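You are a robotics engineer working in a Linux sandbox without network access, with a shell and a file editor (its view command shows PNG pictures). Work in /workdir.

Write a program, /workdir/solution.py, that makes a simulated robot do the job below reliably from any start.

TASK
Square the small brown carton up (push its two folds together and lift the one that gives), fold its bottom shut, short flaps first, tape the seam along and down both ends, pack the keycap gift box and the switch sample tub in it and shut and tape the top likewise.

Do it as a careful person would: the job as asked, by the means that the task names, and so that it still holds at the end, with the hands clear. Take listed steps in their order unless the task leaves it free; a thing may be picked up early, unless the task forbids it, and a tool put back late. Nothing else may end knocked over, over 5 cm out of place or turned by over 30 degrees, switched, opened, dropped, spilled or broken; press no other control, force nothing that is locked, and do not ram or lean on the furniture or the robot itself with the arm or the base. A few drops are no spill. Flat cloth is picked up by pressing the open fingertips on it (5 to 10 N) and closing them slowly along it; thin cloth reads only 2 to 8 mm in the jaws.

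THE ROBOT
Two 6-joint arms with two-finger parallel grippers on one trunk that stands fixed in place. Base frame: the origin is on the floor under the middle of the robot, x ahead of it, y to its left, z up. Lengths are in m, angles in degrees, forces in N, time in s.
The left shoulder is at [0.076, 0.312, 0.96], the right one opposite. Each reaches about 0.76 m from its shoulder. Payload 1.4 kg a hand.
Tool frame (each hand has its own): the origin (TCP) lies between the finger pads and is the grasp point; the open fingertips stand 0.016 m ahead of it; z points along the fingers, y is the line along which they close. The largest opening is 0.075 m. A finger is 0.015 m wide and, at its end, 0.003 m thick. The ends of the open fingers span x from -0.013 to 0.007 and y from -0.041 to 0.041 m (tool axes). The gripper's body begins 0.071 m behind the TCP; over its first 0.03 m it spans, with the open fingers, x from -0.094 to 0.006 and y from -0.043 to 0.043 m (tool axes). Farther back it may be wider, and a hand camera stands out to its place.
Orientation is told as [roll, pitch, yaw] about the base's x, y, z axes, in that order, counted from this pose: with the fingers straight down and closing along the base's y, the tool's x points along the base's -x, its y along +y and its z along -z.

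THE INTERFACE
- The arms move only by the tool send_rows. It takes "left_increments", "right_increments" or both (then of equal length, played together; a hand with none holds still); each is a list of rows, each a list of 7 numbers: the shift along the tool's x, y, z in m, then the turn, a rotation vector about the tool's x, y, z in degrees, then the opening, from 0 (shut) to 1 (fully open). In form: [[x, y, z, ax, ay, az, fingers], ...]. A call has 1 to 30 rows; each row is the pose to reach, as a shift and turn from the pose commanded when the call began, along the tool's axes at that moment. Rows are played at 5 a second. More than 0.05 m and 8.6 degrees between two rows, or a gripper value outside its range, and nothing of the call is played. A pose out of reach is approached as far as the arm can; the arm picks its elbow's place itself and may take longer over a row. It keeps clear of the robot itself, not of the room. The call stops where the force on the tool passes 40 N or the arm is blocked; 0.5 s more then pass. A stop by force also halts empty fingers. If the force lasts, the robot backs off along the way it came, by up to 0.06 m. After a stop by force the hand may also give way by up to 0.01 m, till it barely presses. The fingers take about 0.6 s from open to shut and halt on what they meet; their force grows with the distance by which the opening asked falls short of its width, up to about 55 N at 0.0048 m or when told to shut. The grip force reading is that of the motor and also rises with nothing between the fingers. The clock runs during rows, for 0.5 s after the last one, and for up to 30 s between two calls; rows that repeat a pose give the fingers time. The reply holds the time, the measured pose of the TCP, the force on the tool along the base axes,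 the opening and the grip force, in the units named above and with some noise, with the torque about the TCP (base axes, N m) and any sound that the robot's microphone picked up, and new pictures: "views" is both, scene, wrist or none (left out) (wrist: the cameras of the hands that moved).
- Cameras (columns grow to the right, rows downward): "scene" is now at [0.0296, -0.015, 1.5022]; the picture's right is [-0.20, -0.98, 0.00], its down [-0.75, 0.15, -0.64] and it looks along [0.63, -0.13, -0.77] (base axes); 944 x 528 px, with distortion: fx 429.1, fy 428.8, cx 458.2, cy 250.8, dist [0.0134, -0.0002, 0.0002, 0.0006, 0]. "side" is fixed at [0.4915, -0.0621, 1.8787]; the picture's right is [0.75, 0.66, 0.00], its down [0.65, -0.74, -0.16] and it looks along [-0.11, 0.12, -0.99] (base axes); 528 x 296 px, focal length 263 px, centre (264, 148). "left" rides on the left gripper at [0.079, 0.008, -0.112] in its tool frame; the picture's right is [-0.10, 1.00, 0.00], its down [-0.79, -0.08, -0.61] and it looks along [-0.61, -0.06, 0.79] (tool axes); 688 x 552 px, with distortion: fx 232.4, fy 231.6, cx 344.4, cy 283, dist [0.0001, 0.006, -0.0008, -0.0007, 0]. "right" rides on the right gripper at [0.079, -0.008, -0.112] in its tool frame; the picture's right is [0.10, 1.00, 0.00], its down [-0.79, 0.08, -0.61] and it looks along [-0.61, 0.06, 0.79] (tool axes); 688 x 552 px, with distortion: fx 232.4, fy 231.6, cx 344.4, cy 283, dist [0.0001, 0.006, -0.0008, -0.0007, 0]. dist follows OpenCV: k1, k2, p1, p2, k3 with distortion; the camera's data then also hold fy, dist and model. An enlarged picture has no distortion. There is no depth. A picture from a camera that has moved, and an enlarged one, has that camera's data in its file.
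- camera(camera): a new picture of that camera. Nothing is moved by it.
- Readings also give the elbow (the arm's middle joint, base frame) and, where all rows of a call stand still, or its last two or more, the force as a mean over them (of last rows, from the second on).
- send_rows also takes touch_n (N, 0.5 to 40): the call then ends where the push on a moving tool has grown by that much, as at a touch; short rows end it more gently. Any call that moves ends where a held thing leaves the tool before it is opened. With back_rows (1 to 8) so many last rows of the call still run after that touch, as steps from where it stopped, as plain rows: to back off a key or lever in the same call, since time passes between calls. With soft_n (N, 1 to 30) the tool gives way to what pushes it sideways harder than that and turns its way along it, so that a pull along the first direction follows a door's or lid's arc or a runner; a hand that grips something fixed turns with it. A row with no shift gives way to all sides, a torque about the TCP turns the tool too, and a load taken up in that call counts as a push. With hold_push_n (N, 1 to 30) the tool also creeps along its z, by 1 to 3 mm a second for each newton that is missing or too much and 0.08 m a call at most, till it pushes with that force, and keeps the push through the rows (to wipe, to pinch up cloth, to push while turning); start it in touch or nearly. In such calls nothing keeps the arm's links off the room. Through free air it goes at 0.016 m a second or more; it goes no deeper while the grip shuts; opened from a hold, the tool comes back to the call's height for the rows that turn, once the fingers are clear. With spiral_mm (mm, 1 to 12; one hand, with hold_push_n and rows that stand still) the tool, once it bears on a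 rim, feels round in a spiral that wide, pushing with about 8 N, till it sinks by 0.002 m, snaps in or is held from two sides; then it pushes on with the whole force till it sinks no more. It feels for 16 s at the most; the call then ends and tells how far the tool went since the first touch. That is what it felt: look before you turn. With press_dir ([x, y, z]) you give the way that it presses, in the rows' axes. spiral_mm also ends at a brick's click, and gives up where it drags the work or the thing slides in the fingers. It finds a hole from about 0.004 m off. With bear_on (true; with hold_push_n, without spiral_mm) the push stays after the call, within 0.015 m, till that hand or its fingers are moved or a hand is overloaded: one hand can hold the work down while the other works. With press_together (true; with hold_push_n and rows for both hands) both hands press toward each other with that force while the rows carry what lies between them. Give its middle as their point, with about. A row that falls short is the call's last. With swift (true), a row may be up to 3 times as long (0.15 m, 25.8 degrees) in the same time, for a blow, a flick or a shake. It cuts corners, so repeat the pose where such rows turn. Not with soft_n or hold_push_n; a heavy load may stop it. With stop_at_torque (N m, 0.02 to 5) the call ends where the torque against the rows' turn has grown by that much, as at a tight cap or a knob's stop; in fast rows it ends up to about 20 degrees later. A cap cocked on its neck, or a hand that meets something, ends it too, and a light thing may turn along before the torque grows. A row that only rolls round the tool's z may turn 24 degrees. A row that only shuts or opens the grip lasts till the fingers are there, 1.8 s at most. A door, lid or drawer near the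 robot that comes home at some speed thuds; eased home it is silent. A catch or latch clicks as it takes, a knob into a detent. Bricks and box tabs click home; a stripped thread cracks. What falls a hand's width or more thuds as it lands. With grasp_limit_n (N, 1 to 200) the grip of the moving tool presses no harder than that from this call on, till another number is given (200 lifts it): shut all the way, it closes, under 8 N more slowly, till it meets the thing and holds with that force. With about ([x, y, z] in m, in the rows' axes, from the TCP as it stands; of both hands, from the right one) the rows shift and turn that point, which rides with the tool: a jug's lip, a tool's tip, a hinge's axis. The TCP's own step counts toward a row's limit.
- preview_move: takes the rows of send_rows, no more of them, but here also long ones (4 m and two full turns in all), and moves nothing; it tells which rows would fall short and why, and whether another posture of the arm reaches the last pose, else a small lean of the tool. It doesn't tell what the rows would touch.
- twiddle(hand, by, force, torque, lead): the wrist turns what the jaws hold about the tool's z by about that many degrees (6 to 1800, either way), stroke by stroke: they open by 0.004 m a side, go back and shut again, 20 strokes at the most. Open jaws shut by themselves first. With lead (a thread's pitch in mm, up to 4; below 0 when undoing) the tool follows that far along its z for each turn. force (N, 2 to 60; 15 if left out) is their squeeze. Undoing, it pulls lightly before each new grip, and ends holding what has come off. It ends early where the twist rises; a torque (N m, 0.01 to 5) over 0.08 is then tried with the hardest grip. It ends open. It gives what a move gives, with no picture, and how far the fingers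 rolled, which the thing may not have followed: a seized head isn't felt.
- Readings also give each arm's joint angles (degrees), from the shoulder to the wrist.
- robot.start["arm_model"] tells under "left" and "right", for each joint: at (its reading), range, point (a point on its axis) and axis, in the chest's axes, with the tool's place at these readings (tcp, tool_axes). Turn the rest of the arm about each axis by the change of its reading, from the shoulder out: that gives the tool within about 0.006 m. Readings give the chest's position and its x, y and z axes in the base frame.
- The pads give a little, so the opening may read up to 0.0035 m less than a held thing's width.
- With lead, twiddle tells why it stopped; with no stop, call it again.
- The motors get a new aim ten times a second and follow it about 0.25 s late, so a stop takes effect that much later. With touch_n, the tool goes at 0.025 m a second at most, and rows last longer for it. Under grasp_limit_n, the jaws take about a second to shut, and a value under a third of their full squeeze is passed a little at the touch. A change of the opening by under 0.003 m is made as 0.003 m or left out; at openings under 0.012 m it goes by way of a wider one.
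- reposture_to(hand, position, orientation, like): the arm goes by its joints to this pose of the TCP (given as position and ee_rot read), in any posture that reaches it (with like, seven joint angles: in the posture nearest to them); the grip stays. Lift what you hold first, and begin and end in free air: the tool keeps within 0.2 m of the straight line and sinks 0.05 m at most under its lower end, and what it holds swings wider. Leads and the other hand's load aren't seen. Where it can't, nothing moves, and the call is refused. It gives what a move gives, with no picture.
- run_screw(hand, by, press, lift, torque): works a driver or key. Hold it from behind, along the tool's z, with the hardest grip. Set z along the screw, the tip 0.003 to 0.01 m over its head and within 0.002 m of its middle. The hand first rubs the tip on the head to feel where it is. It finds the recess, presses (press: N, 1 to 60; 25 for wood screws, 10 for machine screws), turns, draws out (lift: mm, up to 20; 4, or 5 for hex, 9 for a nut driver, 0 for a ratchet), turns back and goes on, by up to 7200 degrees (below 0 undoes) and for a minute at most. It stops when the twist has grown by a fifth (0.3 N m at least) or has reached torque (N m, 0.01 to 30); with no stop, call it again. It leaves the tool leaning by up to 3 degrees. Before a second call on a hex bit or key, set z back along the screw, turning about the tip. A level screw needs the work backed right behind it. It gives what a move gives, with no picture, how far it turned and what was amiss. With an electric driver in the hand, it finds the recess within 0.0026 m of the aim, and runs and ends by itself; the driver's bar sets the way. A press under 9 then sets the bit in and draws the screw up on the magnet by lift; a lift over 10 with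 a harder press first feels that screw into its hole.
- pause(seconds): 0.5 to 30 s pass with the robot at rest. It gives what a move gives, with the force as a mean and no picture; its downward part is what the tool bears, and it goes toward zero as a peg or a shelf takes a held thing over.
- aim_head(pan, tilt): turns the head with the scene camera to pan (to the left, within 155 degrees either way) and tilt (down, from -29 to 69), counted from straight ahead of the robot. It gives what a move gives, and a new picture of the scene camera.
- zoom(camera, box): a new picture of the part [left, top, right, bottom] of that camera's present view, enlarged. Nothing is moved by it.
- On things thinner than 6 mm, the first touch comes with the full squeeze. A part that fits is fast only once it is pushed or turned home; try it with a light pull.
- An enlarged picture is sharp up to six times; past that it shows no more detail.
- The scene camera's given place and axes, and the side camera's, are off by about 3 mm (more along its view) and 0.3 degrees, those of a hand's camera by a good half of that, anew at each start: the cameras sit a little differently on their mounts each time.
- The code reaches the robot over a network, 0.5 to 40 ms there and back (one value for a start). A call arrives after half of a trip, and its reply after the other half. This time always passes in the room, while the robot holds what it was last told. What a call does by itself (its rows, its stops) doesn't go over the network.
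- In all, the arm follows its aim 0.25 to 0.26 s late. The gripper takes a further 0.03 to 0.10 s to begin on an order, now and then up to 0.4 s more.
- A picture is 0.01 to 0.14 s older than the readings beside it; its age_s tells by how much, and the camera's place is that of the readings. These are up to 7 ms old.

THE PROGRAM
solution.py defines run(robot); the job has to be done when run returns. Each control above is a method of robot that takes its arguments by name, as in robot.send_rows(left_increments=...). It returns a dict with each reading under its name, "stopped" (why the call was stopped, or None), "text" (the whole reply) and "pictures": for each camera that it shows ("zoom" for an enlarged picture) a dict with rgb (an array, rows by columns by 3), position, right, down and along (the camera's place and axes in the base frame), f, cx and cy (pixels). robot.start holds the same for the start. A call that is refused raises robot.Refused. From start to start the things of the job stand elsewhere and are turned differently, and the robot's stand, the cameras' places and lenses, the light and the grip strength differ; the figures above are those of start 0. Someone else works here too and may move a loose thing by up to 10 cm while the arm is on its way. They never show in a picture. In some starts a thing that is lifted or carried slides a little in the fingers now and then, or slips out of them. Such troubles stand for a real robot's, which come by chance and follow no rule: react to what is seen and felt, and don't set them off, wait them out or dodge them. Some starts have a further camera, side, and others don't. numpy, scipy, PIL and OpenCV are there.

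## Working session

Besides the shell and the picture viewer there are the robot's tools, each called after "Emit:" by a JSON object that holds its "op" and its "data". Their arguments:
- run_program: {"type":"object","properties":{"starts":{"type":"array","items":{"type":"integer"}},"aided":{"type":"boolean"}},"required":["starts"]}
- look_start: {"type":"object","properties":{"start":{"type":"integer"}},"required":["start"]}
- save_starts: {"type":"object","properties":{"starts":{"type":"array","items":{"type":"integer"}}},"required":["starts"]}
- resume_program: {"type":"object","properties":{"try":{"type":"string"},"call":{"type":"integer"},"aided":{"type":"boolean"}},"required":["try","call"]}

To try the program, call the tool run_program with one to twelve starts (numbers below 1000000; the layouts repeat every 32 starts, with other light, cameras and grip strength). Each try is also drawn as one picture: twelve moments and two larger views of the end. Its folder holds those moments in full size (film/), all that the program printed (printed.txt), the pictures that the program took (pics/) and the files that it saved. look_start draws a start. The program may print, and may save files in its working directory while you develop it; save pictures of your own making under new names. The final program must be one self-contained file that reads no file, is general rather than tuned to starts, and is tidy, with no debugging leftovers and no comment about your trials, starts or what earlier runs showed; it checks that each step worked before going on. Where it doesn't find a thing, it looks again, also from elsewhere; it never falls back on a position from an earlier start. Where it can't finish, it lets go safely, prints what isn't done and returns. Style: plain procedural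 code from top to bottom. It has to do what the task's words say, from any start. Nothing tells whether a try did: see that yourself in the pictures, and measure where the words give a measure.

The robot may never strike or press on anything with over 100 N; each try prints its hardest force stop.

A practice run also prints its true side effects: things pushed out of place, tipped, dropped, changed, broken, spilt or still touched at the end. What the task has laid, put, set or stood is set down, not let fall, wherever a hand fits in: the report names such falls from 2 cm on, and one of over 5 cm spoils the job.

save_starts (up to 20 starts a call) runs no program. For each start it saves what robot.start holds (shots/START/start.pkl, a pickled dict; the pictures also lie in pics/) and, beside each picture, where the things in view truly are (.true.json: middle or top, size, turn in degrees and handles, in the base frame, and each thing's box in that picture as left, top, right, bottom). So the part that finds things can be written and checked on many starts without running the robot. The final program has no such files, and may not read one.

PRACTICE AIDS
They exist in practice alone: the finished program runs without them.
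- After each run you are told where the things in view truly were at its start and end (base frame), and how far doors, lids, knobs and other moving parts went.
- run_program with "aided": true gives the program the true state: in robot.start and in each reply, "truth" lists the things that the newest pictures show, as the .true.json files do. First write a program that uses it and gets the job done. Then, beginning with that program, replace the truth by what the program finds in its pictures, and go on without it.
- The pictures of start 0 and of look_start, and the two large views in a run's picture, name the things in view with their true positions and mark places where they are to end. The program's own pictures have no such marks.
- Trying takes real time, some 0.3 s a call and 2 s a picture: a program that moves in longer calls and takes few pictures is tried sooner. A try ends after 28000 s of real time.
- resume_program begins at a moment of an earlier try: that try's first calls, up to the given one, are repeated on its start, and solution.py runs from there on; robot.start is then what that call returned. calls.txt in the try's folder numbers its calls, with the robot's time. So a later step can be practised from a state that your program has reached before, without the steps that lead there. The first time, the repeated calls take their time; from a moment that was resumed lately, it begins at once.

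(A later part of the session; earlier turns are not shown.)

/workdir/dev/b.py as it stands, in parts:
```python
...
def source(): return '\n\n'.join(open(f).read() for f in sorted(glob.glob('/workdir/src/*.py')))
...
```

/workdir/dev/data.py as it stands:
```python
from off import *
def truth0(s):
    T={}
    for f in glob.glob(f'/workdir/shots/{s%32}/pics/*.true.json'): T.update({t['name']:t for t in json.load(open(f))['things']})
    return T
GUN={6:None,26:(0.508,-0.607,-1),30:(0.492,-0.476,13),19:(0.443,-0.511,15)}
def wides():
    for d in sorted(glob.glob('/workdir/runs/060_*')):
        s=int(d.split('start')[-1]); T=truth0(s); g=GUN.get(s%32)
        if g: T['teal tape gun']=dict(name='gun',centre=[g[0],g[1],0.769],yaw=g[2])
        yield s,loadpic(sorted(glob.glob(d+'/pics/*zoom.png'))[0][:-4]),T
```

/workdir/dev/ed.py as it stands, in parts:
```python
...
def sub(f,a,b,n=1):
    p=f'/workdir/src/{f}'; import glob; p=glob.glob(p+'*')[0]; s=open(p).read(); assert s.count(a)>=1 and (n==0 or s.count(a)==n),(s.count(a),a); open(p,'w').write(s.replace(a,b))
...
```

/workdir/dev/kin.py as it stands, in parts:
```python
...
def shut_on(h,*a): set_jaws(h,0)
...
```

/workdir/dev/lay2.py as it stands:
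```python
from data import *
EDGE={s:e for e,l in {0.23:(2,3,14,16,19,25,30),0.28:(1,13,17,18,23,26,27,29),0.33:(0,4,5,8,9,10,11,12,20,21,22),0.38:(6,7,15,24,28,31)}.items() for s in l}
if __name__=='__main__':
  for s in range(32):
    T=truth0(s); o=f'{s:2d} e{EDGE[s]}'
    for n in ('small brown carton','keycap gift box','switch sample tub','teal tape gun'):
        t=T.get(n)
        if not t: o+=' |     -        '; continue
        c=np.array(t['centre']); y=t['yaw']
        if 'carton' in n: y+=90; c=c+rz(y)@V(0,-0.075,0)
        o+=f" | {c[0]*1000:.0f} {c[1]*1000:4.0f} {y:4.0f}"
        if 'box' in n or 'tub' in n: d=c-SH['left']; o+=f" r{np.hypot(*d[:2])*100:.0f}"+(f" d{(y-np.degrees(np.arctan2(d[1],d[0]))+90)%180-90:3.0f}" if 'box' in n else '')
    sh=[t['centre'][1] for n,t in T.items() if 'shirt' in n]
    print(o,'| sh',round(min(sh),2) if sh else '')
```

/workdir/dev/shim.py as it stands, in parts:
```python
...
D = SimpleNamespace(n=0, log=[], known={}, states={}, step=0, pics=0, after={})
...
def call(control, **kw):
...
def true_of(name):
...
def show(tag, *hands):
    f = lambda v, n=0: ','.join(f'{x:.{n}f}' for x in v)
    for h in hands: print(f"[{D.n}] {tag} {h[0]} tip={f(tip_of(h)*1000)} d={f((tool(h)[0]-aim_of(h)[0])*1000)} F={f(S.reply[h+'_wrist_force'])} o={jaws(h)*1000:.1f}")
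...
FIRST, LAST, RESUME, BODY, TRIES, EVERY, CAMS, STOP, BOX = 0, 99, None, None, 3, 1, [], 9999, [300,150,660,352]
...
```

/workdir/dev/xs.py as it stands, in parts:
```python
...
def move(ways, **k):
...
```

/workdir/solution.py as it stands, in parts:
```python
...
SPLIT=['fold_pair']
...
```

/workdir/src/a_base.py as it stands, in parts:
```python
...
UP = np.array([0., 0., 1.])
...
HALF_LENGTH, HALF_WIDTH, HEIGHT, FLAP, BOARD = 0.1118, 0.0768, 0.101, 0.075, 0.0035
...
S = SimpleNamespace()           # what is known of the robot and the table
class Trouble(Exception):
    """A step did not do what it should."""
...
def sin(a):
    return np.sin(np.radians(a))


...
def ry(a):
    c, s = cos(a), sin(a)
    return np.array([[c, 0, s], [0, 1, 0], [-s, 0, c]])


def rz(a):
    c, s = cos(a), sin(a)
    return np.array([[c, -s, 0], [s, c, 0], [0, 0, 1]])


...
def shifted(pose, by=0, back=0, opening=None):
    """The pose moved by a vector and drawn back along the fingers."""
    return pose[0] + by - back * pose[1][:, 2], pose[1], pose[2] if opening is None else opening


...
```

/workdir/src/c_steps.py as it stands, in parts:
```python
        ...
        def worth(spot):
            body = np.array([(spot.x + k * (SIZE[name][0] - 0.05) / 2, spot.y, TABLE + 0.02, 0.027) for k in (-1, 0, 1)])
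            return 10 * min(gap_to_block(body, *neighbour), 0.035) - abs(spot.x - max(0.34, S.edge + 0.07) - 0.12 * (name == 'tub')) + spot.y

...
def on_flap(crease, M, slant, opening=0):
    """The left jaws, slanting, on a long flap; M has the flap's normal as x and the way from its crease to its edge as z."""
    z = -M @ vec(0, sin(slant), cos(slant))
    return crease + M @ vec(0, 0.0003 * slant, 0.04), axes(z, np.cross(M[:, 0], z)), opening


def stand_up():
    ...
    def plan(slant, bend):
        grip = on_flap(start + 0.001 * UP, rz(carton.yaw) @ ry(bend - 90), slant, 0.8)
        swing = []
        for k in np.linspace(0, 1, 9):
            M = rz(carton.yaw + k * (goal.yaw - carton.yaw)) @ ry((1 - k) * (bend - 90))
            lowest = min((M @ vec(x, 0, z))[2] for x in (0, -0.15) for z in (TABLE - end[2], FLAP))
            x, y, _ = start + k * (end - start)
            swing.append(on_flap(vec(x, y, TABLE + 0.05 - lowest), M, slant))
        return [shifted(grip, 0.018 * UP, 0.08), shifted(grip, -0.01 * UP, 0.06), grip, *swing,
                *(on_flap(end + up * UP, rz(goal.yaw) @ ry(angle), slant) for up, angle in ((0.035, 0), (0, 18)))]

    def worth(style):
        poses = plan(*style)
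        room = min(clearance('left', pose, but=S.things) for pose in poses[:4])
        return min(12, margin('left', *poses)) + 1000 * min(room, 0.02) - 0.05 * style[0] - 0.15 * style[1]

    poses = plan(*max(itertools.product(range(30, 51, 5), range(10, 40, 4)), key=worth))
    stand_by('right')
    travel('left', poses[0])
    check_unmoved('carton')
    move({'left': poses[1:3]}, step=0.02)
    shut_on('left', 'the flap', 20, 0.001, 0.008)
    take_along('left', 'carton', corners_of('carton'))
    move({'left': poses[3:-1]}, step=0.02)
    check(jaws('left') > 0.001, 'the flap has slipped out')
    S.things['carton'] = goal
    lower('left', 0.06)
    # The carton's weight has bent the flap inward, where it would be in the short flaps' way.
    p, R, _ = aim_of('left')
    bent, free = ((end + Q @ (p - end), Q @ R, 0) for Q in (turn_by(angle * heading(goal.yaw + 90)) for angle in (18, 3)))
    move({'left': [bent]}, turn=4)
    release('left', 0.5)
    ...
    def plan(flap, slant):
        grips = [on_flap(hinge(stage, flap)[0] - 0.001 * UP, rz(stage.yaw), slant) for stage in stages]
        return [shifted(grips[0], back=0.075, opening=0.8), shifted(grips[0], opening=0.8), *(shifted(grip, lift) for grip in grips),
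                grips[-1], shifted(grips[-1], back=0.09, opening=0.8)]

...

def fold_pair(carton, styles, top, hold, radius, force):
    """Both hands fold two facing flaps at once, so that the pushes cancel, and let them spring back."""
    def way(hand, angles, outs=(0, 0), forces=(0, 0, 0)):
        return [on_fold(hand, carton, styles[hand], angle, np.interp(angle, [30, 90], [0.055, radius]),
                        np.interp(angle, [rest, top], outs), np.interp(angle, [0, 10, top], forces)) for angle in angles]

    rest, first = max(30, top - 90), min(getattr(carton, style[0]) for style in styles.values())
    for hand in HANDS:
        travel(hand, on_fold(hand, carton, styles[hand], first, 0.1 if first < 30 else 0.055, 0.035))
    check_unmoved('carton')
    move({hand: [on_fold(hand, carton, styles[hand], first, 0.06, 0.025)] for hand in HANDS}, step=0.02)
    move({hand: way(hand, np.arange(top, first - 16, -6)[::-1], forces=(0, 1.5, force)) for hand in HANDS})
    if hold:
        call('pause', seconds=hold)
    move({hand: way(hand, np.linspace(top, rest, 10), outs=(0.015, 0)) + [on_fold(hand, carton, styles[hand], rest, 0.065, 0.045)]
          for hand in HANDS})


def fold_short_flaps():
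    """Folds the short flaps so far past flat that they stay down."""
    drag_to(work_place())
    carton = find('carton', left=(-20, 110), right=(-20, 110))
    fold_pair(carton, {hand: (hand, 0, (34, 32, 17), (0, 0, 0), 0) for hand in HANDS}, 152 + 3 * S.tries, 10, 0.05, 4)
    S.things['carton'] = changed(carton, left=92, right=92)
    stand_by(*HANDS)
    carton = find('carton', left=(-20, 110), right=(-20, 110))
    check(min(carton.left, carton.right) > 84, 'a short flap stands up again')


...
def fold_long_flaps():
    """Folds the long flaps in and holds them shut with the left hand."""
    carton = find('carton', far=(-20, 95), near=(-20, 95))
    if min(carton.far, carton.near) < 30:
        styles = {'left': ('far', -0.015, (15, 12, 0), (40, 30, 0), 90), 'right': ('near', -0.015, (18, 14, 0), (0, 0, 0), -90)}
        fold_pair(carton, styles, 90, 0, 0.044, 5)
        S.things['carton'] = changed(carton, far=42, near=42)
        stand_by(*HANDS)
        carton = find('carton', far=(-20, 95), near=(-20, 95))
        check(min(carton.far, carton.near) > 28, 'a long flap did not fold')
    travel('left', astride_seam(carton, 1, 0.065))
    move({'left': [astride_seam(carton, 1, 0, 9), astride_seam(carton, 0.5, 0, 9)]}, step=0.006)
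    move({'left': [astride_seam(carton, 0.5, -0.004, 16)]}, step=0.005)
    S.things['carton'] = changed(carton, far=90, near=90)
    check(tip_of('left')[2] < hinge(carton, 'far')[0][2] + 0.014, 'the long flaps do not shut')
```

```bash
cd /workdir/dev && cat shim.py xs.py b.py lg.py; ls ../ | head -30
```

```text
# ======== DEV SHIM
import pickle, time, base64, traceback
np.set_printoptions(precision=4, suppress=True, linewidth=200)
D = SimpleNamespace(n=0, log=[], known={}, states={}, step=0, pics=0, after={})
LONG = {'carton': 'small brown carton', 'gift box': 'keycap gift box', 'tub': 'switch sample tub', 'gun': 'teal tape gun'}
_call, _sighting, _solve = call, sighting, solve_error
def state():
    d = {k: v for k, v in vars(S).items() if k not in ('robot', 'reply', 'head')}
    d.update(D.after)
    if hasattr(S, 'head'): d['head'] = {**S.head, 'rgb': S.head['rgb'].shape}
    return pickle.dumps((d, D.step, D.known))
def call(control, **kw):
    D.states[D.n] = D.states.get(D.n) or state()
    t0 = time.time(); D.n += 1; r = _call(control, **kw)
    D.after = {'sent': {h: reading(h) if r.get('stopped') else S.sent[h] for h in HANDS}, 'opening': dict(S.opening)}
    D.known.update({t['name']: {**t, 'n': D.n} for t in r.get('truth') or [] if 'shirt' not in t['name']})
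    D.log.append((D.n, control, kw, {k: v for k, v in r.items() if k != 'pictures'}, time.time() - t0, [f.name for f in traceback.extract_stack()[-6:-1]]))
    odd = [l[:200] for l in r['text'].split('\n') if l.startswith(('stopped', 'the ', 'left hand', 'right hand')) and 'stops so far' not in l]
    if r.get('stopped') or odd: print(f'[{D.n}] >>', r.get('stopped'), odd)
    return r
def status():
    return ' '.join(''.join(w[0] for w in n.replace('back', 'K').split()[3:]) + f"={t['now']:.0f}" for n, t in sorted(D.known.items(), key=lambda a: a[0].split()[::-1]) if 'moves' in t and abs(t['now']) > 1.5)
def true_of(name):
    t = D.known.get(LONG[name])
    if not t or t['n'] != D.n: return ''
    c, yaw = np.array(t['centre']), t['yaw']
    if name == 'carton':
        w = D.known.get('small brown carton left wall', {}).get('now', 2); yaw += 90; g = S.things['carton']
        if g.lying and not g.sealed: c = c - 0.075 * cos(w) * heading(yaw + 90)
        elif not g.lying:
            if g.sealed: yaw += 180
            c = c + 0.0768 * heading(yaw - (90 - w)) * (-1 if g.sealed else 1); yaw = wrap(yaw, 180)
    return f" T {c[0]*1000:.0f},{c[1]*1000:.0f},{c[2]*1000:.0f} y{yaw:.0f}" + (f" t{t['tilt']}" if t['tilt'] else '') + (' ' + status() if name == 'carton' else '')
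_fit = fit
def fit(picture, name, guess, window, turn, spans={}):
    t = _fit(picture, name, guess, window, turn, spans); D.log.append((D.n, 'fit', name, guess, t, spans, picture['shown'].shape, cv2.imencode('.png', picture['shown'])[1], {k: picture[k] for k in ('position', 'right', 'down', 'along')}, S.edge))
    if name in S.things or name != 'carton': tr = true_of(name)
    else: tr = ''
    print(f"[{D.n}] {'w ' if 'reading' in picture else ''}{name} {t.x*1000:.0f},{t.y*1000:.0f} y{t.yaw:.0f}", *(f'{k[0]}{getattr(t, k):.0f}' for k in spans), f"v{t.in_view:.2f} e{t.edges:.2f} c{t.colour:.2f}".replace('0.', '.') + tr)
    return t
def solve_error(hand, views, scene):
    m = _solve(hand, views, scene); print(hand, (S.error[hand] * np.repeat([1, 1000, 1], [6, 6, 2])).round(1), round(m, 2)); return m
def show(tag, *hands):
    f = lambda v, n=0: ','.join(f'{x:.{n}f}' for x in v)
    for h in hands: print(f"[{D.n}] {tag} {h[0]} tip={f(tip_of(h)*1000)} d={f((tool(h)[0]-aim_of(h)[0])*1000)} F={f(S.reply[h+'_wrist_force'])} o={jaws(h)*1000:.1f}")
def peek(tag='', cam='scene'):
    call('camera', camera=cam); print(f'[{D.n}] {tag}', true_of('carton'))
FIRST, LAST, RESUME, BODY, TRIES, EVERY, CAMS, STOP, BOX = 0, 99, None, None, 3, 1, [], 9999, [300,150,660,352]
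def run(robot):
    begin(robot); first = FIRST
    if RESUME:
        D.n, blob = RESUME; d, step, D.known = pickle.loads(base64.b64decode(blob)); vars(S).update(d); first = FIRST or step
        D.after = {'sent': dict(S.sent), 'opening': dict(S.opening)}
        S.head = {**S.head, 'rgb': np.zeros(S.head['rgb'], np.uint8)}
    try:
        if BODY: S.tries = 0; BODY()
        for D.step in range(first, min(LAST + 1, len(STEPS))):
            words, step = STEPS[D.step]; D.states[D.n] = state(); print(f"== {D.step} [{D.n}] t{S.reply['t']:.0f} {words}")
            if TRIES == 1: S.tries = 0; step()
            elif not attempt(words, step): print('GAVE UP'); break
        else: D.step += 1; print(f"== END [{D.n}] t{S.reply['t']:.0f}")
    except Exception as e:
        print('EXC', repr(e), [f'{f.name}:{f.lineno}' for f in traceback.extract_tb(e.__traceback__)][1:])
    finally:
        D.states[D.n] = state(); pickle.dump((D.log, D.states), open('log.pkl', 'wb'))
_move=move
def move(ways, **k):
    if any(f.name in SPLIT for f in traceback.extract_stack()[-2:-1]):
        n=len(next(iter(ways.values())))
        for i in range(0,n,EVERY):
            _move({h:w[i:i+EVERY] for h,w in ways.items()}, **k); show('',*ways); call('zoom',camera='scene',box=BOX); print('     ',true_of('carton'))
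            for c in CAMS: call('camera',camera=c)
            if D.n>STOP: raise Trouble('enough')
    else: _move(ways, **k)
"""b.py [final] [FIRST=..] [LAST=..] [TRIES=1] [from RUN CALL] [extra.py]  -> solution.py"""
import sys,glob,pickle,base64,os
def rundir(n):
    d=sorted(glob.glob('/workdir/runs/*')); n=str(n).split('_')
    return [x for x in d if int(os.path.basename(x).split('_')[0])==int(n[0]) and (len(n)==1 or x.endswith('start'+n[1]))][0]
def source(): return '\n\n'.join(open(f).read() for f in sorted(glob.glob('/workdir/src/*.py')))
if __name__=='__main__':
    a=sys.argv[1:]; s=source()
    if 'final' not in a:
        s+=open('/workdir/dev/shim.py').read()
        for i,x in enumerate(a):
            if '=' in x: s+=x+'\n'
            if x.endswith('.py'): s+=open('/workdir/dev/'+x).read()
            if x=='from':
                n=int(a[i+2]); s+=f"RESUME=({n},{base64.b64encode(pickle.load(open(rundir(a[i+1])+'/log.pkl','rb'))[1][n])!r})\n"
    compile(s,'solution.py','exec'); open('/workdir/solution.py','w').write(s)
"""lg.py RUN from to: the log's calls"""
import sys,pickle,numpy as np
from b import rundir,source
exec(compile(source(),'src','exec'))
L,St=pickle.load(open(rundir(sys.argv[1])+'/log.pkl','rb')); f=lambda v,n=0:','.join(f'{x:.{n}f}' for x in v)
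def est(h):
    q=angles(h,tool(h)); dq=angles(h,aim_of(h))-q; J=jacobian(h,q); r=0.016*tool(h)[1][:,2]
    A=J.T@np.vstack([np.degrees(np.eye(3)),np.cross(r,np.eye(3)).T])/STIFFNESS[:,None]; w=vec(3,3,3,1,1,1)
    return np.linalg.lstsq(A*w[:,None],dq*w,rcond=None)[0]
for l in L:
    if l[1]=='send_rows' and int(sys.argv[2])<=l[0]<=int(sys.argv[3]):
        vars(S).update(pickle.loads(St[l[0]])[0]); S.reply=l[3]; o=f"{l[0]} t{l[3]['t']:.0f} {[w for w in l[5] if w not in ('send','move','set_jaws')][-1]}"
        for h in HANDS:
            if h+'_increments' in l[2]: o+=f" | {h[0]} n{len(l[2][h+'_increments'])} tip {f(tip_of(h)*1000)} d {f((tool(h)[0]-aim_of(h)[0])*1000)} F {f(l[3][h+'_wrist_force'])} E {f(est(h),1)} o{jaws(h)*1000:.1f}"
        print(o,l[3].get('heard') or '')
__pycache__
dev
pics
runs
shots
solution.py
src
start0
tmp
```

```bash
cd /workdir/dev && cat ed.py && python3 - <<'E'
from ed import *
sub('c',"np.interp(angle, [0, 10, top], forces)) for angle in angles]","np.interp(angle, [-6, 12, top], forces)) for angle in angles]")
sub('c',"forces=(0, 1.5, force))","forces=(0, *forces))")
sub('c',"def fold_pair(carton, styles, top, hold, radius, force):","def fold_pair(carton, styles, top, hold, radius, forces):")
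sub('c',"152 + 3 * S.tries, 10, 0.05, 4)","152 + 3 * S.tries, 10, 0.05, (2, 4))")
sub('c',"fold_pair(carton, styles, 90, 0, 0.044, 5)","fold_pair(carton, styles, 90, 0, 0.044, (4.5, 6))")
E
python3 lg.py 67_18 100 119; python3 lg.py 67_0 100 118; python3 b.py TRIES=1 from 67_18 151
```

```text
"""helpers for editing src"""
def sub(f,a,b,n=1):
    p=f'/workdir/src/{f}'; import glob; p=glob.glob(p+'*')[0]; s=open(p).read(); assert s.count(a)>=1 and (n==0 or s.count(a)==n),(s.count(a),a); open(p,'w').write(s.replace(a,b))
def cut(f,a,b,new):
    import glob; p=glob.glob(f'/workdir/src/{f}*')[0]; s=open(p).read(); i=s.index(a); j=s.index(b,i+1) if b else len(s); open(p,'w').write(s[:i]+new+s[j:])
102 t209 travel | l n28 tip 306,-21,943 d -1,0,2 F -1,0,2 E 6.1,-4.1,-2.2 o60.2 
104 t211 stand_up | l n5 tip 361,-78,906 d -0,-0,1 F -3,2,2 E 1.0,-0.9,-0.6 o60.2 
105 t216 shut_on | l n1 tip 362,-79,910 d 1,-1,5 F -1,-0,0 E -1.1,0.8,-0.5 o3.2 
106 t221 stand_up | l n22 tip 485,3,980 d -0,3,-0 F 5,-2,1 E -0.1,-1.2,-0.8 o3.2 
107 t222 lower | l n1 tip 485,2,975 d -0,2,-1 F 1,-1,-0 E -0.2,-0.8,-0.3 o3.2 
108 t222 lower | l n1 tip 485,2,969 d -0,2,-1 F 3,-2,-0 E -0.3,-0.7,0.0 o3.2 
109 t223 lower | l n1 tip 486,2,966 d 1,2,-0 F 1,0,-1 E -0.2,-1.0,-0.5 o3.2 
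110 t224 lower | l n1 tip 486,2,960 d 1,2,-0 F 1,-0,1 E -0.2,-1.0,-0.5 o3.2 
111 t224 lower | l n1 tip 488,0,956 d 3,1,0 F -4,0,-1 E -0.7,-0.1,0.1 o3.2 
112 t225 lower | l n1 tip 488,-1,953 d 3,-0,2 F 4,-3,2 E -0.5,-0.4,-0.9 o3.2 
113 t226 lower | l n1 tip 488,-2,950 d 2,-1,4 F 1,0,7 E -0.1,-0.8,-2.0 o3.2 
114 t227 lower | l n1 tip 488,-2,949 d 3,-2,8 F 2,2,10 E 0.5,-1.8,-4.5 o3.2 
115 t228 lower | l n1 tip 486,-2,952 d 0,-1,4 F -4,3,-2 E 0.2,-0.5,-2.0 o3.2 
116 t229 stand_up | l n5 tip 498,0,949 d 3,-1,2 F -7,1,-2 E -0.7,-0.4,-0.8 o3.2 
117 t230 release | l n1 tip 496,1,947 d 1,-1,1 F 0,1,0 E -0.5,0.1,-0.3 o37.2 
118 t232 stand_up | l n6 tip 480,51,1000 d 0,-1,-1 F -1,0,-1 E -0.3,0.9,1.4 o59.8 
119 t236 travel | l n16 tip 303,421,1005 d 0,0,0 F 2,2,0 E 0.0,-0.1,-0.3 o59.8 
102 t215 travel | l n26 tip 306,9,948 d -1,-1,2 F -0,0,2 E 3.7,-2.3,-1.7 o59.8 
104 t217 stand_up | l n5 tip 359,-45,907 d -1,0,-1 F -2,1,1 E 4.2,-2.9,-1.9 o59.8 
105 t222 shut_on | l n1 tip 361,-48,915 d 2,-2,7 F 1,1,-2 E -0.9,0.7,-0.9 o3.1 
106 t227 stand_up | l n22 tip 492,35,980 d -1,2,-1 F -0,0,1 E -0.1,-0.7,-0.3 o3.1 
107 t228 lower | l n1 tip 492,35,974 d -0,2,-2 F -0,-1,-1 E -0.4,-0.4,0.4 o3.1 
108 t228 lower | l n1 tip 491,35,969 d -1,2,-2 F 1,0,0 E -0.3,-0.4,0.5 o3.1 
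109 t229 lower | l n1 tip 493,34,965 d 1,1,-1 F -5,1,-2 E -0.6,-0.2,0.3 o3.1 
110 t230 lower | l n1 tip 495,32,962 d 2,-0,1 F 1,-0,1 E -0.6,-0.2,-0.3 o3.1 
111 t231 lower | l n1 tip 496,32,958 d 3,-1,2 F 2,-1,1 E -0.7,0.1,-0.3 o3.1 
112 t231 lower | l n1 tip 496,31,955 d 3,-2,4 F -2,0,4 E -0.2,-0.4,-1.7 o3.1 
113 t232 lower | l n1 tip 496,30,955 d 4,-3,9 F 3,1,10 E 0.5,-1.4,-4.1 o3.1 
114 t233 lower | l n1 tip 493,30,957 d 1,-2,3 F -4,1,-1 E -0.1,0.2,-1.3 o3.1 
115 t234 stand_up | l n5 tip 511,33,957 d 8,-2,5 F 8,-0,8 E -1.4,-0.4,-2.2 o3.1 
116 t235 release | l n1 tip 505,35,954 d 2,-1,2 F -1,-0,0 E -0.2,-0.3,-1.1 o37.1 
117 t237 stand_up | l n6 tip 482,85,1005 d 0,0,-2 F -0,0,-2 E -0.5,0.8,1.2 o60.2 
118 t241 travel | l n15 tip 304,422,1003 d 0,1,-1 F 1,0,-0 E -0.3,-0.2,2.3 o60.2 
```

Emit:
{"op": "resume_program", "data": {"try": "067_start18", "call": 151, "aided": true}}

```text
start 18: the program ran to its end; ended at 333 s after 10 calls; force stops 0; side effects: none; picture: runs/069_start18/film.png
truly, at the start (base frame, m): small brown carton middle [0.476, -0.118, 0.742], turned -89.0 degrees; keycap gift box middle [0.51, 0.196, 0.758], turned -162.0 degrees; small brown carton inside top [0.431, -0.119, 0.818], turned -89.0 degrees; switch sample tub middle [0.338, 0.175, 0.761], turned 173.0 degrees; small brown carton front bottom flap middle [0.387, -0.119, 0.742], turned to 0.0 degrees (shut 90.0, open 0.0); small brown carton left bottom flap middle [0.39, -0.084, 0.748], turned to 0.0 degrees (shut 90.0, open 0.0); small brown carton back bottom flap middle [0.389, -0.269, 0.751], turned to 0.0 degrees (shut 90.0, open 0.0); small brown carton left wall middle [0.475, -0.083, 0.748], turned to 2.0 degrees (shut 90.0, open 0.0);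 small brown carton back wall middle [0.478, -0.268, 0.751], turned to 178.0 degrees (shut 90.0, open 0.0); small brown carton left top flap middle [0.56, -0.082, 0.748], turned to 0.0 degrees (shut 90.0, open 0.0); small brown carton front top flap middle [0.565, -0.117, 0.742], turned to 0.0 degrees (shut 90.0, open 0.0); small brown carton back top flap middle [0.567, -0.267, 0.751], turned to 0.0 degrees (shut 90.0, open 0.0); folded green t-shirt middle [0.436, 0.514, 0.77], turned -89.0 degrees; folded green t-shirt middle [0.433, 0.505, 0.75], turned -91.0 degrees; macro pad leaflet middle [0.721, -0.2, 0.873], turned 90.0 degrees; teal tape gun middle [0.554, -0.506, 0.769], turned 3.0 degrees
truly, at the end (base frame, m): small brown carton middle [0.376, -0.211, 0.866], turned -35.0 degrees; keycap gift box middle [0.358, 0.267, 0.758], turned -180.0 degrees; small brown carton inside top [0.42, -0.148, 0.911], turned -35.0 degrees; switch sample tub middle [0.484, 0.266, 0.761], turned 172.0 degrees; small brown carton front bottom flap middle [0.392, -0.188, 0.944], turned to 45.6 degrees (shut 90.0, open 0.0); folded green t-shirt middle [0.436, 0.514, 0.77], turned -89.0 degrees; small brown carton right bottom flap middle [0.484, -0.19, 0.91], turned to 94.8 degrees (shut 90.0, open 0.0); folded green t-shirt middle [0.433, 0.505, 0.75], turned -91.0 degrees; teal tape gun middle [0.449, -0.525, 0.769], turned 30.0 degrees; small brown carton front top flap middle [0.377, -0.21, 0.778], turned to 1.0 degrees (shut 90.0, open 0.0); small brown carton left bottom flap middle [0.361, -0.109, 0.91], turned to 95.2 degrees (shut 90.0, open 0.0); small brown carton right wall middle [0.515, -0.213, 0.866], turned to 87.4 degrees (shut 90.0, open 0.0); small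 brown carton left wall middle [0.331, -0.086, 0.866], turned to 87.4 degrees (shut 90.0, open 0.0); small brown carton back bottom flap middle [0.469, -0.089, 0.955], turned to 1.5 degrees (shut 90.0, open 0.0); small brown carton right top flap middle [0.515, -0.213, 0.782], turned to -0.0 degrees (shut 90.0, open 0.0); small brown carton back wall middle [0.469, -0.088, 0.866], turned to 92.6 degrees (shut 90.0, open 0.0)
truly, parts that move: small brown carton front bottom flap turns from 90 (shut) to 0 (open) degrees: 0 at the start, -1.4 to 90.5 on the way, 45.6 at the end; small brown carton left bottom flap turns from 90 (shut) to 0 (open) degrees: 0 at the start, 0 to 95.3 on the way, 95.2 at the end; small brown carton back bottom flap turns from 90 (shut) to 0 (open) degrees: 0 at the start, 0 to 7 on the way, 1.5 at the end; small brown carton left wall turns from 90 (shut) to 0 (open) degrees: 2 at the start, 2 to 87.4 on the way, 87.4 at the end; small brown carton back wall turns from 90 (shut) to 0 (open) degrees: 178 at the start, 92.6 to 178 on the way, 92.6 at the end; small brown carton left top flap turns from 90 (shut) to 0 (open) degrees: 0 at the start, 0 to 0 on the way, 0 at the end; small brown carton front top flap turns from 90 (shut) to 0 (open) degrees: 0 at the start, 0 to 8.3 on the way, 1 at the end; small brown carton back top flap turns from 90 (shut) to 0 (open) degrees: 0 at the start, -2.8 to 1.2 on the way, -1 at the end
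== 7 [151] t311 shutting and taping the bottom
[152] carton 440,-131 y45 f2 n-2 v.98 e.60 c.87 T 441,-128,866 y45 t90 lbf=95 rbf=95 Kw=93 lw=87 rw=87
[155] carton 440,-130 y45 v.98 e.57 c.85 T 441,-128,866 y45 t90 lbf=95 rbf=95 Kw=93 lw=87 rw=87
[161] carton 422,-152 y55 f3 n47 v1.00 e.64 c.92 T 423,-150,866 y55 t90 fbf=46 lbf=95 rbf=95 Kw=93 lw=87 rw=87
EXC Trouble('a long flap did not fold') ['shut_and_tape:1389', 'fold_long_flaps:1215', 'check:38']
```

```bash
cd /workdir/dev && cat ../runs/068*/printed.txt | cut -c1-170 | head -50; python3 lg.py 68 150 180; python3 lg.py 69 150 165
```

```text
== 7 [151] t311 shutting and taping the bottom
[152] carton 441,-131 y45 f2 n-2 v.98 e.59 c.85 T 441,-128,866 y45 t90 lbf=95 rbf=95 Kw=93 lw=87 rw=87
[155] carton 441,-131 y45 v.98 e.60 c.85 T 441,-128,866 y45 t90 lbf=95 rbf=95 Kw=93 lw=87 rw=87
[156]  l tip=505,-41,973 d=0,0,-1 F=6,-4,2 o=0.0
[156]  r tip=372,-215,977 d=-1,0,1 F=0,0,2 o=0.0
       T 441,-128,866 y45 t90 lbf=95 rbf=95 Kw=93 lw=87 rw=87
[159]  l tip=490,-57,968 d=1,0,-2 F=-4,3,-2 o=0.0
[159]  r tip=388,-201,971 d=-1,-0,-0 F=-3,-1,-2 o=0.0
       T 441,-128,866 y45 t90 lbf=95 rbf=95 Kw=93 lw=87 rw=87
[162]  l tip=482,-63,970 d=3,3,0 F=-4,5,-2 o=0.0
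[162]  r tip=396,-192,972 d=-4,-2,-1 F=-4,-1,-2 o=0.0
       T 441,-127,866 y46 t90 Kbf=2 fbf=3 lbf=95 rbf=95 Kw=93 lw=87 rw=87
[165]  l tip=478,-67,970 d=10,7,1 F=6,0,3 o=0.0
[165]  r tip=402,-187,970 d=-10,-6,-2 F=-5,-4,-0 o=0.0
       T 441,-127,866 y46 t90 Kbf=7 fbf=10 lbf=95 rbf=95 Kw=93 lw=87 rw=87
[168]  l tip=475,-71,967 d=16,10,3 F=-4,9,0 o=0.0
[168]  r tip=406,-181,965 d=-14,-8,-3 F=-8,-5,2 o=0.0
       T 441,-127,866 y46 t90 Kbf=12 fbf=18 lbf=95 rbf=95 Kw=93 lw=87 rw=87
[171]  l tip=474,-75,961 d=22,11,6 F=8,4,7 o=0.0
[171]  r tip=410,-176,957 d=-16,-9,-2 F=-7,-6,2 o=0.0
       T 440,-128,866 y46 t90 Kbf=15 fbf=31 lbf=95 rbf=95 Kw=93 lw=87 rw=87
[174]  l tip=473,-79,951 d=26,10,6 F=8,5,7 o=0.0
[174]  r tip=414,-172,947 d=-15,-7,-1 F=-5,-4,6 o=0.0
       T 435,-132,866 y46 t90 Kbf=13 fbf=51 lbf=95 rbf=95 Ktf=-3 ftf=6 Kw=93 lw=87 rw=87
EXC Trouble('enough') ['shut_and_tape:1389', 'fold_long_flaps:1211', 'fold_pair:1173', 'move:1631']
153 t316 travel | l n16 tip 515,-33,1013 d 2,-0,-1 F -7,4,-3 E 0.2,-0.1,0.8 o0.0 
154 t318 travel | r n6 tip 365,-223,1014 d -0,1,-1 F 3,0,1 E -0.3,-0.9,2.2 o0.0 
156 t320 fold_pair | l n3 tip 505,-41,973 d 0,0,-1 F 6,-4,2 E -0.3,0.5,0.8 o0.0 | r n3 tip 372,-215,977 d -1,0,1 F 0,0,2 E 0.3,0.5,-1.3 o0.0 
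159 t321 fold_pair | l n2 tip 490,-57,968 d 1,0,-2 F -4,3,-2 E -0.3,0.6,1.1 o0.0 | r n2 tip 388,-201,971 d -1,-0,-0 F -3,-1,-2 E 0.1,0.0,-0.0 o0.0 
162 t322 fold_pair | l n2 tip 482,-63,970 d 3,3,0 F -4,5,-2 E -0.1,-1.1,-0.5 o0.0 | r n2 tip 396,-192,972 d -4,-2,-1 F -4,-1,-2 E 0.7,0.7,-0.1 o0.0 
165 t323 fold_pair | l n2 tip 478,-67,970 d 10,7,1 F 6,0,3 E -1.5,-2.6,-1.4 o0.0 | r n2 tip 402,-187,970 d -10,-6,-2 F -5,-4,-0 E 1.7,2.1,-1.4 o0.0 
168 t324 fold_pair | l n2 tip 475,-71,967 d 16,10,3 F -4,9,0 E -2.4,-4.1,-2.5 o0.0 | r n2 tip 406,-181,965 d -14,-8,-3 F -8,-5,2 E 2.4,3.3,-2.6 o0.0 
171 t325 fold_pair | l n2 tip 474,-75,961 d 22,11,6 F 8,4,7 E -3.4,-4.8,-3.4 o0.0 | r n2 tip 410,-176,957 d -16,-9,-2 F -7,-6,2 E 3.0,3.7,-4.1 o0.0 
174 t326 fold_pair | l n2 tip 473,-79,951 d 26,10,6 F 8,5,7 E -4.5,-4.0,-2.9 o0.0 | r n2 tip 414,-172,947 d -15,-7,-1 F -5,-4,6 E 2.6,3.0,-3.5 o0.0 
153 t316 travel | l n16 tip 513,-34,1012 d 2,-1,-2 F -4,2,-1 E -0.3,0.8,1.4 o0.0 
154 t318 travel | r n6 tip 364,-223,1015 d -1,1,-1 F -2,-1,-1 E -0.3,-0.8,2.0 o0.0 
156 t320 fold_pair | l n3 tip 505,-42,973 d 1,-0,-1 F 3,-1,1 E -0.3,0.7,1.1 o0.0 | r n3 tip 373,-215,977 d -0,1,1 F 0,-0,1 E 0.3,0.5,-1.4 o0.0 
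157 t324 fold_pair | l n18 tip 451,-78,919 d 9,4,11 F -3,9,11 E -0.2,-4.1,-7.6 o0.0 | r n18 tip 420,-172,917 d 0,-2,5 F -0,-3,10 E 0.6,2.4,-6.9 o0.0 
158 t327 fold_pair | l n12 tip 490,-55,998 d 0,0,0 F -5,4,-3 E -0.0,-0.2,-0.0 o0.0 | r n12 tip 387,-200,997 d -0,0,-1 F -0,0,-2 E -0.1,-0.4,0.8 o0.0 
159 t331 travel | l n17 tip 302,420,1005 d -1,-1,0 F 3,1,2 E 0.1,0.1,-0.4 o0.0 
160 t333 travel | r n7 tip 304,-419,1002 d 1,2,-2 F 2,-2,1 E -0.5,-0.0,3.9 o0.0 
```

```bash
cd /workdir/dev && cat kin.py; python3 kin.py 3 18 0 7 2>&1 | tail -30
```

```text
"""kin.py START...: kinematic run of src with stubbed vision; prints the least margin / clearances for each step"""
import sys,time,traceback
from b import source
from data import truth0
from lay2 import EDGE
exec(compile(source(),'src','exec'))
NS=SimpleNamespace; R={}
CARTON={9:(.505,-.2,0),11:(.505,-.1,0),21:(.48,-.2,0)}
def layout(s):
    T=truth0(s); o={}; t=T.get('small brown carton')
    x,y,yaw=CARTON[s] if not t else (*(np.array(t['centre'])+rz(t['yaw']+90)@vec(0,-0.075,0))[:2],t['yaw']+90)
    o['carton']=NS(x=x,y=y,yaw=yaw,shear=2,lying=True,sealed=False,far=0,left=0,near=0,right=0)
    for n,l in (('gift box','keycap gift box'),('tub','switch sample tub'),('gun','teal tape gun')):
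        t=T.get(l); o[n]=NS(x=t['centre'][0],y=t['centre'][1],yaw=t['yaw']) if t else NS(x=EDGE[s]+0.26,y=y-0.34,yaw=10)
    return o
def call(control,**k):
    if control=='send_rows':
        n=0
        for h in HANDS:
            rows=k.get(h+'_increments')
            if rows is None: continue
            a,A=np.zeros(3),np.eye(3); n=len(rows)
            for w in rows:
                b,B=np.array(w[:3]),turn_by(w[3:6]); assert np.linalg.norm(b-a)<0.05 and np.linalg.norm(turn_of(B@A.T))<8.6,'long row'; a,A=b,B
        R['t']+=0.2*n+0.5
    R['t']+=k.get('seconds',0); S.heard+='rip snap'
    return {'stopped':None,'text':''}
_send=send
def send(rows,**k):
    for i in range(0,len(next(iter(rows.values())))):
        B={h:balls(h,rows[h][i] if h in rows else aim_of(h)) for h in HANDS}; who=[f.name for f in traceback.extract_stack() if f.filename=='src' and f.name not in('move','set_jaws')][-1]
        def note(key,v):
            if v<R['low'].get((key,who),9e9): R['low'][key,who]=v
        note('arms',gap_between(*B.values())*1000-20)
        for h in rows:
            note('reach'+h[0],margin(h,rows[h][i])-3); gs=[(gap_to_block(B[h],*b),j) for j,b in enumerate(blocks(S.things)) if j]; g,j=min(gs); note('room'+h[0]+str(j)+('' if g>0.008 else f"b{np.argmin([gap_to_block(B[h][i:i+1],*blocks(S.things)[j]) for i in range(len(B[h]))])}/{len(B[h])}"),g*1000-8)
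            if who not in('pick_up','make_room','pack','release'):
                for n in S.things:
                    if n!='carton' and n!=S.held[h] and not(n=='gun' and 'gun' in who): note(n[:3]+h[0],gap_to_block(B[h],*block_of(n))*1000-8)
    _send(rows,**k)
reading=lambda h:S.sent[h]
jaws=lambda h:0.05
def shut_on(h,*a): set_jaws(h,0)
def sighting(name,hand=None,turn=0,**spans): return changed(S.things[name],in_view=1,**({'shear':30} if turn==4 else {}))
_check=check
def check(g,c): _check(g or 'fingertips do not' in c,c)
def lower(hand,most): move({hand:[shifted(aim_of(hand),-0.03*UP)]})
for s in map(int,sys.argv[1:]) if sys.argv[1:] else range(32):
    S.things,S.edge,S.gun_home,S.heard,S.tries=layout(s),EDGE[s]+0.005,None,'',0; S.error={h:np.zeros(14) for h in HANDS}; S.opening=dict.fromkeys(HANDS,1); S.held,S.load=dict.fromkeys(HANDS),{h:[] for h in HANDS}
    S.sent={h:(vec(0.17,0.58*SIDE[h],1.03),rpy(0,-10,65*SIDE[h])) for h in HANDS}; R['t']=0; o=[]; t0=time.time()
    for i,(w,f) in enumerate(STEPS):
        if i==0: continue
        R['low']={}
        try: f()
        except Exception as e: o.append(f'\n    {i} FAIL {e} '+str([f'{x.name}' for x in traceback.extract_tb(e.__traceback__) if x.filename=='src'])); break
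        finally: o+=[f'{i}:{k[0]}@{k[1]}={v:.0f}' for k,v in R['low'].items() if v<0 and k[1]!='travel']
    print(s,EDGE[s],f"t{R['t']:.0f}",*o,flush=True)
3 0.23 t588 3:rooml1b29/45@stand_up=-22 7:arms@fold_pair=-0
18 0.28 t622
0 0.33 t625
7 0.38 t629 11:reachl@pack=-0
```

```bash
cd /workdir/dev && python3 - <<'E'
from ed import *
sub('c',"152 + 3 * S.tries, 10, 0.05, (2, 4))","152 + 3 * S.tries, 10, 0.05, (1.5, 4))")
sub('c',"""        grip = on_flap(start + 0.001 * UP, rz(carton.yaw) @ ry(bend - 90), slant, 0.8)
        swing = []
""","""        M = rz(carton.yaw) @ ry(bend - 90)
        grip = on_flap(start + 0.001 * UP, M, slant, 0.2)
        astride = shifted(grip, min(0, 0.024 - FLAP * sin(bend)) * M[:, 0], opening=1)
        swing = []
""")
sub('c',"return [shifted(grip, 0.018 * UP, 0.08), shifted(grip, -0.01 * UP, 0.06), grip, *swing,","return [shifted(astride, 0.018 * UP, 0.075), shifted(astride, back=0.055), astride, grip, *swing,")
sub('c',"for pose in poses[:4])","for pose in poses[:5])")
sub('c',"""    move({'left': poses[1:3]}, step=0.02)
    shut_on('left', 'the flap', 20""","""    move({'left': poses[1:3]}, step=0.02)
    move({'left': poses[3:4]}, step=0.003)
    shut_on('left', 'the flap', 20""")
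sub('c',"move({'left': poses[3:-1]}, step=0.02)","move({'left': poses[4:-1]}, step=0.02)")
E
cat > su.py <<'E'
import re,sys
src=open('kin.py').read().replace("exec(compile(source(),'src','exec'))","exec(compile(source().replace('poses = plan(*max(itertools.product(range(30, 51, 5), range(10, 40, 4)), key=worth))','st = max(itertools.product(range(30, 51, 5), range(10, 40, 4)), key=worth); poses = plan(*st); print(\"  su\", round(carton.x,3), round(carton.y,3), st, round(worth(st),1), end=\"\")'),'src','exec'))")
exec(src)
E
python3 su.py 3 2 14 18 1 13 0 4 9 7 6 2>&1 | tail -30
```

```text
  su 0.407 -0.036 (45, 30) 24.4  su 0.474 -0.026 (40, 14) 27.93 0.23 t590 3:rooml1b29/45@stand_up=-22 7:arms@fold_pair=-0
  su 0.405 -0.028 (45, 30) 24.9  su 0.474 -0.026 (40, 14) 27.92 0.23 t589 2:tubl@open_out=-7 3:rooml1b29/45@stand_up=-22 7:arms@fold_pair=-0 11:rooml4b25/37@pick_up=-0 11:rooml4b33/45@pick_up=-0
  su 0.43 -0.088 (50, 18) 26.8  su 0.474 -0.026 (40, 14) 27.914 0.23 t630 7:arms@fold_pair=-0
  su 0.43 -0.088 (45, 18) 27.1  su 0.474 -0.026 (40, 14) 27.918 0.28 t624
  su 0.43 -0.088 (45, 18) 27.1  su 0.474 -0.026 (40, 14) 27.91 0.28 t626
  su 0.43 -0.088 (45, 18) 27.1  su 0.474 -0.026 (40, 14) 27.913 0.28 t629
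  su 0.43 -0.072 (40, 18) 27.3  su 0.474 -0.026 (35, 14) 28.10 0.33 t627
  su 0.43 -0.058 (40, 18) 27.3  su 0.474 -0.026 (35, 14) 28.14 0.33 t620
  su 0.43 -0.088 (40, 18) 27.3  su 0.474 -0.026 (35, 14) 28.19 0.33 t620
  su 0.475 -0.088 (50, 18) 26.8  su 0.494 -0.026 (40, 14) 27.97 0.38 t631 11:reachl@pack=-0
  su 0.475 -0.088 (50, 18) 26.8  su 0.494 -0.026 (40, 14) 27.96 0.38 t627 11:reachl@pack=-0
```

```bash
cd /workdir/dev && cat > xr.py <<'E'
_send=send
def send(rows, **k):
    names=[f.name for f in traceback.extract_stack()[-4:-1]]
    if any(n in SPLIT for n in names) and 'travel' not in names:
        n=len(next(iter(rows.values())))
        for i in range(0,n,EVERY):
            _send({h:w[i:i+EVERY] for h,w in rows.items()}, **k); show('',*rows); call('zoom',camera='scene',box=BOX); print('     ',true_of('carton'), D.known['small brown carton'].get('tilt'))
            for c in CAMS: call('camera',camera=c)
            if D.n>STOP: raise Trouble('enough')
    else: _send(rows, **k)
E
python3 - <<'E'
from ed import *
sub('c',"move({'left': poses[3:4]}, step=0.003)","send({'left': [shifted(poses[2], k * (poses[3][0] - poses[2][0]), opening=1 - 0.85 * k) for k in np.linspace(0.2, 1, 5)]})")
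E
python3 b.py TRIES=1 LAST=3 "SPLIT=['stand_up']" STOP=140 from 67_0 100 xr.py
```

```text
(no output)
```

Emit:
{"op": "resume_program", "data": {"try": "067_start0", "call": 100, "aided": true}}

```text
start 0: the program ran to its end; ended at 231 s after 41 calls; force stops 0; side effects: parcel carton back bottom is still touched; picture: runs/070_start0/film.png
truly, at the start (base frame, m): small brown carton middle [0.525, -0.057, 0.742], turned -105.0 degrees; keycap gift box middle [0.503, 0.188, 0.758], turned -30.0 degrees; small brown carton inside top [0.482, -0.045, 0.818], turned -105.0 degrees; switch sample tub middle [0.381, 0.189, 0.761], turned 99.0 degrees; folded green t-shirt middle [0.486, 0.564, 0.77], turned -89.0 degrees; folded green t-shirt middle [0.483, 0.555, 0.75], turned -91.0 degrees; teal tape gun middle [0.527, -0.454, 0.769], turned 11.0 degrees; small brown carton right bottom flap middle [0.394, -0.213, 0.744], turned to -0.0 degrees (shut 90.0, open 0.0); small brown carton back bottom flap middle [0.399, -0.178, 0.751], turned to 0.0 degrees (shut 90.0, open 0.0); small brown carton back wall middle [0.485, -0.202, 0.751], turned to 178.0 degrees (shut 90.0, open 0.0); small brown carton right top flap middle [0.558, -0.258, 0.744], turned to -0.0 degrees (shut 90.0, open 0.0)
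truly, at the end (base frame, m): small brown carton middle [0.363, -0.029, 0.844], turned -86.0 degrees; keycap gift box middle [0.407, 0.265, 0.758], turned 0.0 degrees; small brown carton inside top [0.367, -0.03, 0.932], turned -86.0 degrees; switch sample tub middle [0.545, 0.261, 0.761], turned -6.0 degrees; small brown carton back bottom flap middle [0.371, -0.036, 1.021], turned to 0.3 degrees (shut 90.0, open 0.0); small brown carton back wall middle [0.446, -0.03, 0.974], turned to 91.6 degrees (shut 90.0, open 0.0); small brown carton left bottom flap middle [0.326, 0.077, 0.956], turned to 0.0 degrees (shut 90.0, open 0.0); small brown carton right bottom flap middle [0.34, -0.147, 0.952], turned to -0.0 degrees (shut 90.0, open 0.0); small brown carton front bottom flap middle [0.289, -0.034, 0.891], turned to 0.1 degrees (shut 90.0, open 0.0); small brown carton left wall middle [0.398, 0.082, 0.911], turned to 88.4 degrees (shut 90.0, open 0.0); small brown carton right wall middle [0.412, -0.141, 0.906], turned to 88.4 degrees (shut 90.0, open 0.0); small brown carton back top flap middle [0.521, -0.025, 0.926], turned to 0.0 degrees (shut 90.0, open 0.0); small brown carton left top flap middle [0.469, 0.087, 0.866], turned to 0.0 degrees (shut 90.0, open 0.0); small brown carton right top flap middle [0.483, -0.136, 0.861], turned to -0.0 degrees (shut 90.0, open 0.0); small brown carton front top flap middle [0.439, -0.023, 0.797], turned to 1.3 degrees (shut 90.0, open 0.0); teal tape gun middle [0.527, -0.454, 0.769], turned 11.0 degrees
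truly, parts that move: small brown carton right bottom flap turns from 90 (shut) to 0 (open) degrees: -0 at the start, -0 to -0 on the way, -0 at the end; small brown carton back bottom flap turns from 90 (shut) to 0 (open) degrees: 0 at the start, -11.1 to 0.3 on the way, 0.3 at the end; small brown carton back wall turns from 90 (shut) to 0 (open) degrees: 178 at the start, 45 to 178 on the way, 91.6 at the end; small brown carton right top flap turns from 90 (shut) to 0 (open) degrees: -0 at the start, -0 to -0 on the way, -0 at the end; small brown carton left bottom flap turns from 90 (shut) to 0 (open) degrees: 0 at the start, 0 to 0 on the way, 0 at the end; small brown carton front bottom flap turns from 90 (shut) to 0 (open) degrees: 0 at the start, 0 to 0.2 on the way, 0.1 at the end; small brown carton left wall turns from 90 (shut) to 0 (open) degrees: 2 at the start, 2 to 135 on the way, 88.4 at the end; small brown carton left top flap turns from 90 (shut) to 0 (open) degrees: 0 at the start, 0 to 0 on the way, 0 at the end
== 3 [100] t205 standing the carton bottom up
[101] carton 437,-47 y1 f0 v1.00 e.60 c.86 T 435,-46,742 y1 Kw=90 lw=90 rw=90
[103] carton 437,-46 y1 v.82 e.59 c.88 T 435,-46,742 y1 Kw=90 lw=90 rw=90
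[104]  l tip=314,0,927 d=-1,1,-1 F=-1,-0,1 o=75.1
       T 435,-46,742 y1 Kw=90 lw=90 rw=90 0
[106]  l tip=321,-6,916 d=-1,2,-2 F=-2,1,2 o=75.1
       T 435,-46,742 y1 Kw=90 lw=90 rw=90 0
[108]  l tip=333,-20,912 d=-1,1,-1 F=-2,2,3 o=75.1
       T 435,-46,742 y1 Kw=90 lw=90 rw=90 0
[110]  l tip=346,-33,909 d=-1,1,-0 F=-1,2,2 o=75.1
       T 435,-46,742 y1 Kw=90 lw=90 rw=90 0
[112]  l tip=358,-46,905 d=-1,1,-0 F=-2,2,2 o=75.1
       T 435,-46,742 y1 Kw=90 lw=90 rw=90 0
[114]  l tip=359,-45,905 d=-1,1,-0 F=0,-1,1 o=61.9
       T 435,-46,742 y1 Kw=90 lw=90 rw=90 0
[116]  l tip=358,-46,905 d=-1,-0,-1 F=1,-2,-1 o=50.0
       T 434,-47,742 y1 Kw=90 lw=90 rw=90 0
[118]  l tip=358,-45,903 d=-1,1,-2 F=-2,2,1 o=36.0
       T 433,-46,744 y1 t1 Kw=91 lw=89 rw=89 1
[120]  l tip=358,-45,902 d=-1,1,-3 F=0,-0,0 o=24.1
       T 432,-46,746 y1 t2 Kw=91 lw=89 rw=89 2
[122]  l tip=358,-45,903 d=-2,1,-2 F=-0,0,-0 o=11.6
       T 430,-46,748 y1 t4 Kbf=-2 Kw=91 lw=89 rw=89 4
[124]  l tip=359,-46,909 d=0,-0,4 F=0,-0,0 o=3.1
       T 428,-47,746 y1 t4 Kbf=-11 ftf=4 Kw=91 lw=89 rw=89 4
[126]  l tip=359,-46,926 d=-0,-0,2 F=1,0,-2 o=3.1
       T 412,-46,759 y1 t10 Kbf=-6 ftf=4 Kw=91 lw=89 rw=89 10
[128]  l tip=358,-45,940 d=-1,1,-1 F=1,-0,-4 o=3.1
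       T 398,-44,771 y1 t14 Kbf=-2 ftf=2 Kw=92 lw=88 rw=88 14
[130]  l tip=358,-44,955 d=-1,2,-5 F=0,1,-6 o=3.1
       T 386,-41,783 y1 t18 Kw=92 lw=88 rw=88 18
[132]  l tip=358,-44,972 d=-2,2,-5 F=0,-1,-2 o=3.1
       T 385,-41,801 y1 t19 Kw=92 lw=88 rw=88 19
[134]  l tip=358,-45,990 d=-1,1,-6 F=1,-0,-3 o=3.1
       T 385,-42,818 y1 t19 Kw=92 lw=88 rw=88 19
[136]  l tip=365,-41,1001 d=-1,0,-6 F=-1,0,-3 o=3.1
       T 378,-40,827 y2 t23 Kw=92 lw=88 rw=88 23
[138]  l tip=372,-36,1010 d=-2,1,-6 F=-1,1,-2 o=3.1
       T 370,-35,836 y3 t28 Kw=92 lw=88 rw=88 28
[140]  l tip=380,-31,1019 d=-2,2,-6 F=-0,-0,-4 o=3.1
       T 363,-31,844 y4 t32 Kw=92 lw=88 rw=88 32
EXC Trouble('enough') ['stand_up:1103', 'move:271', 'send:1633']
```

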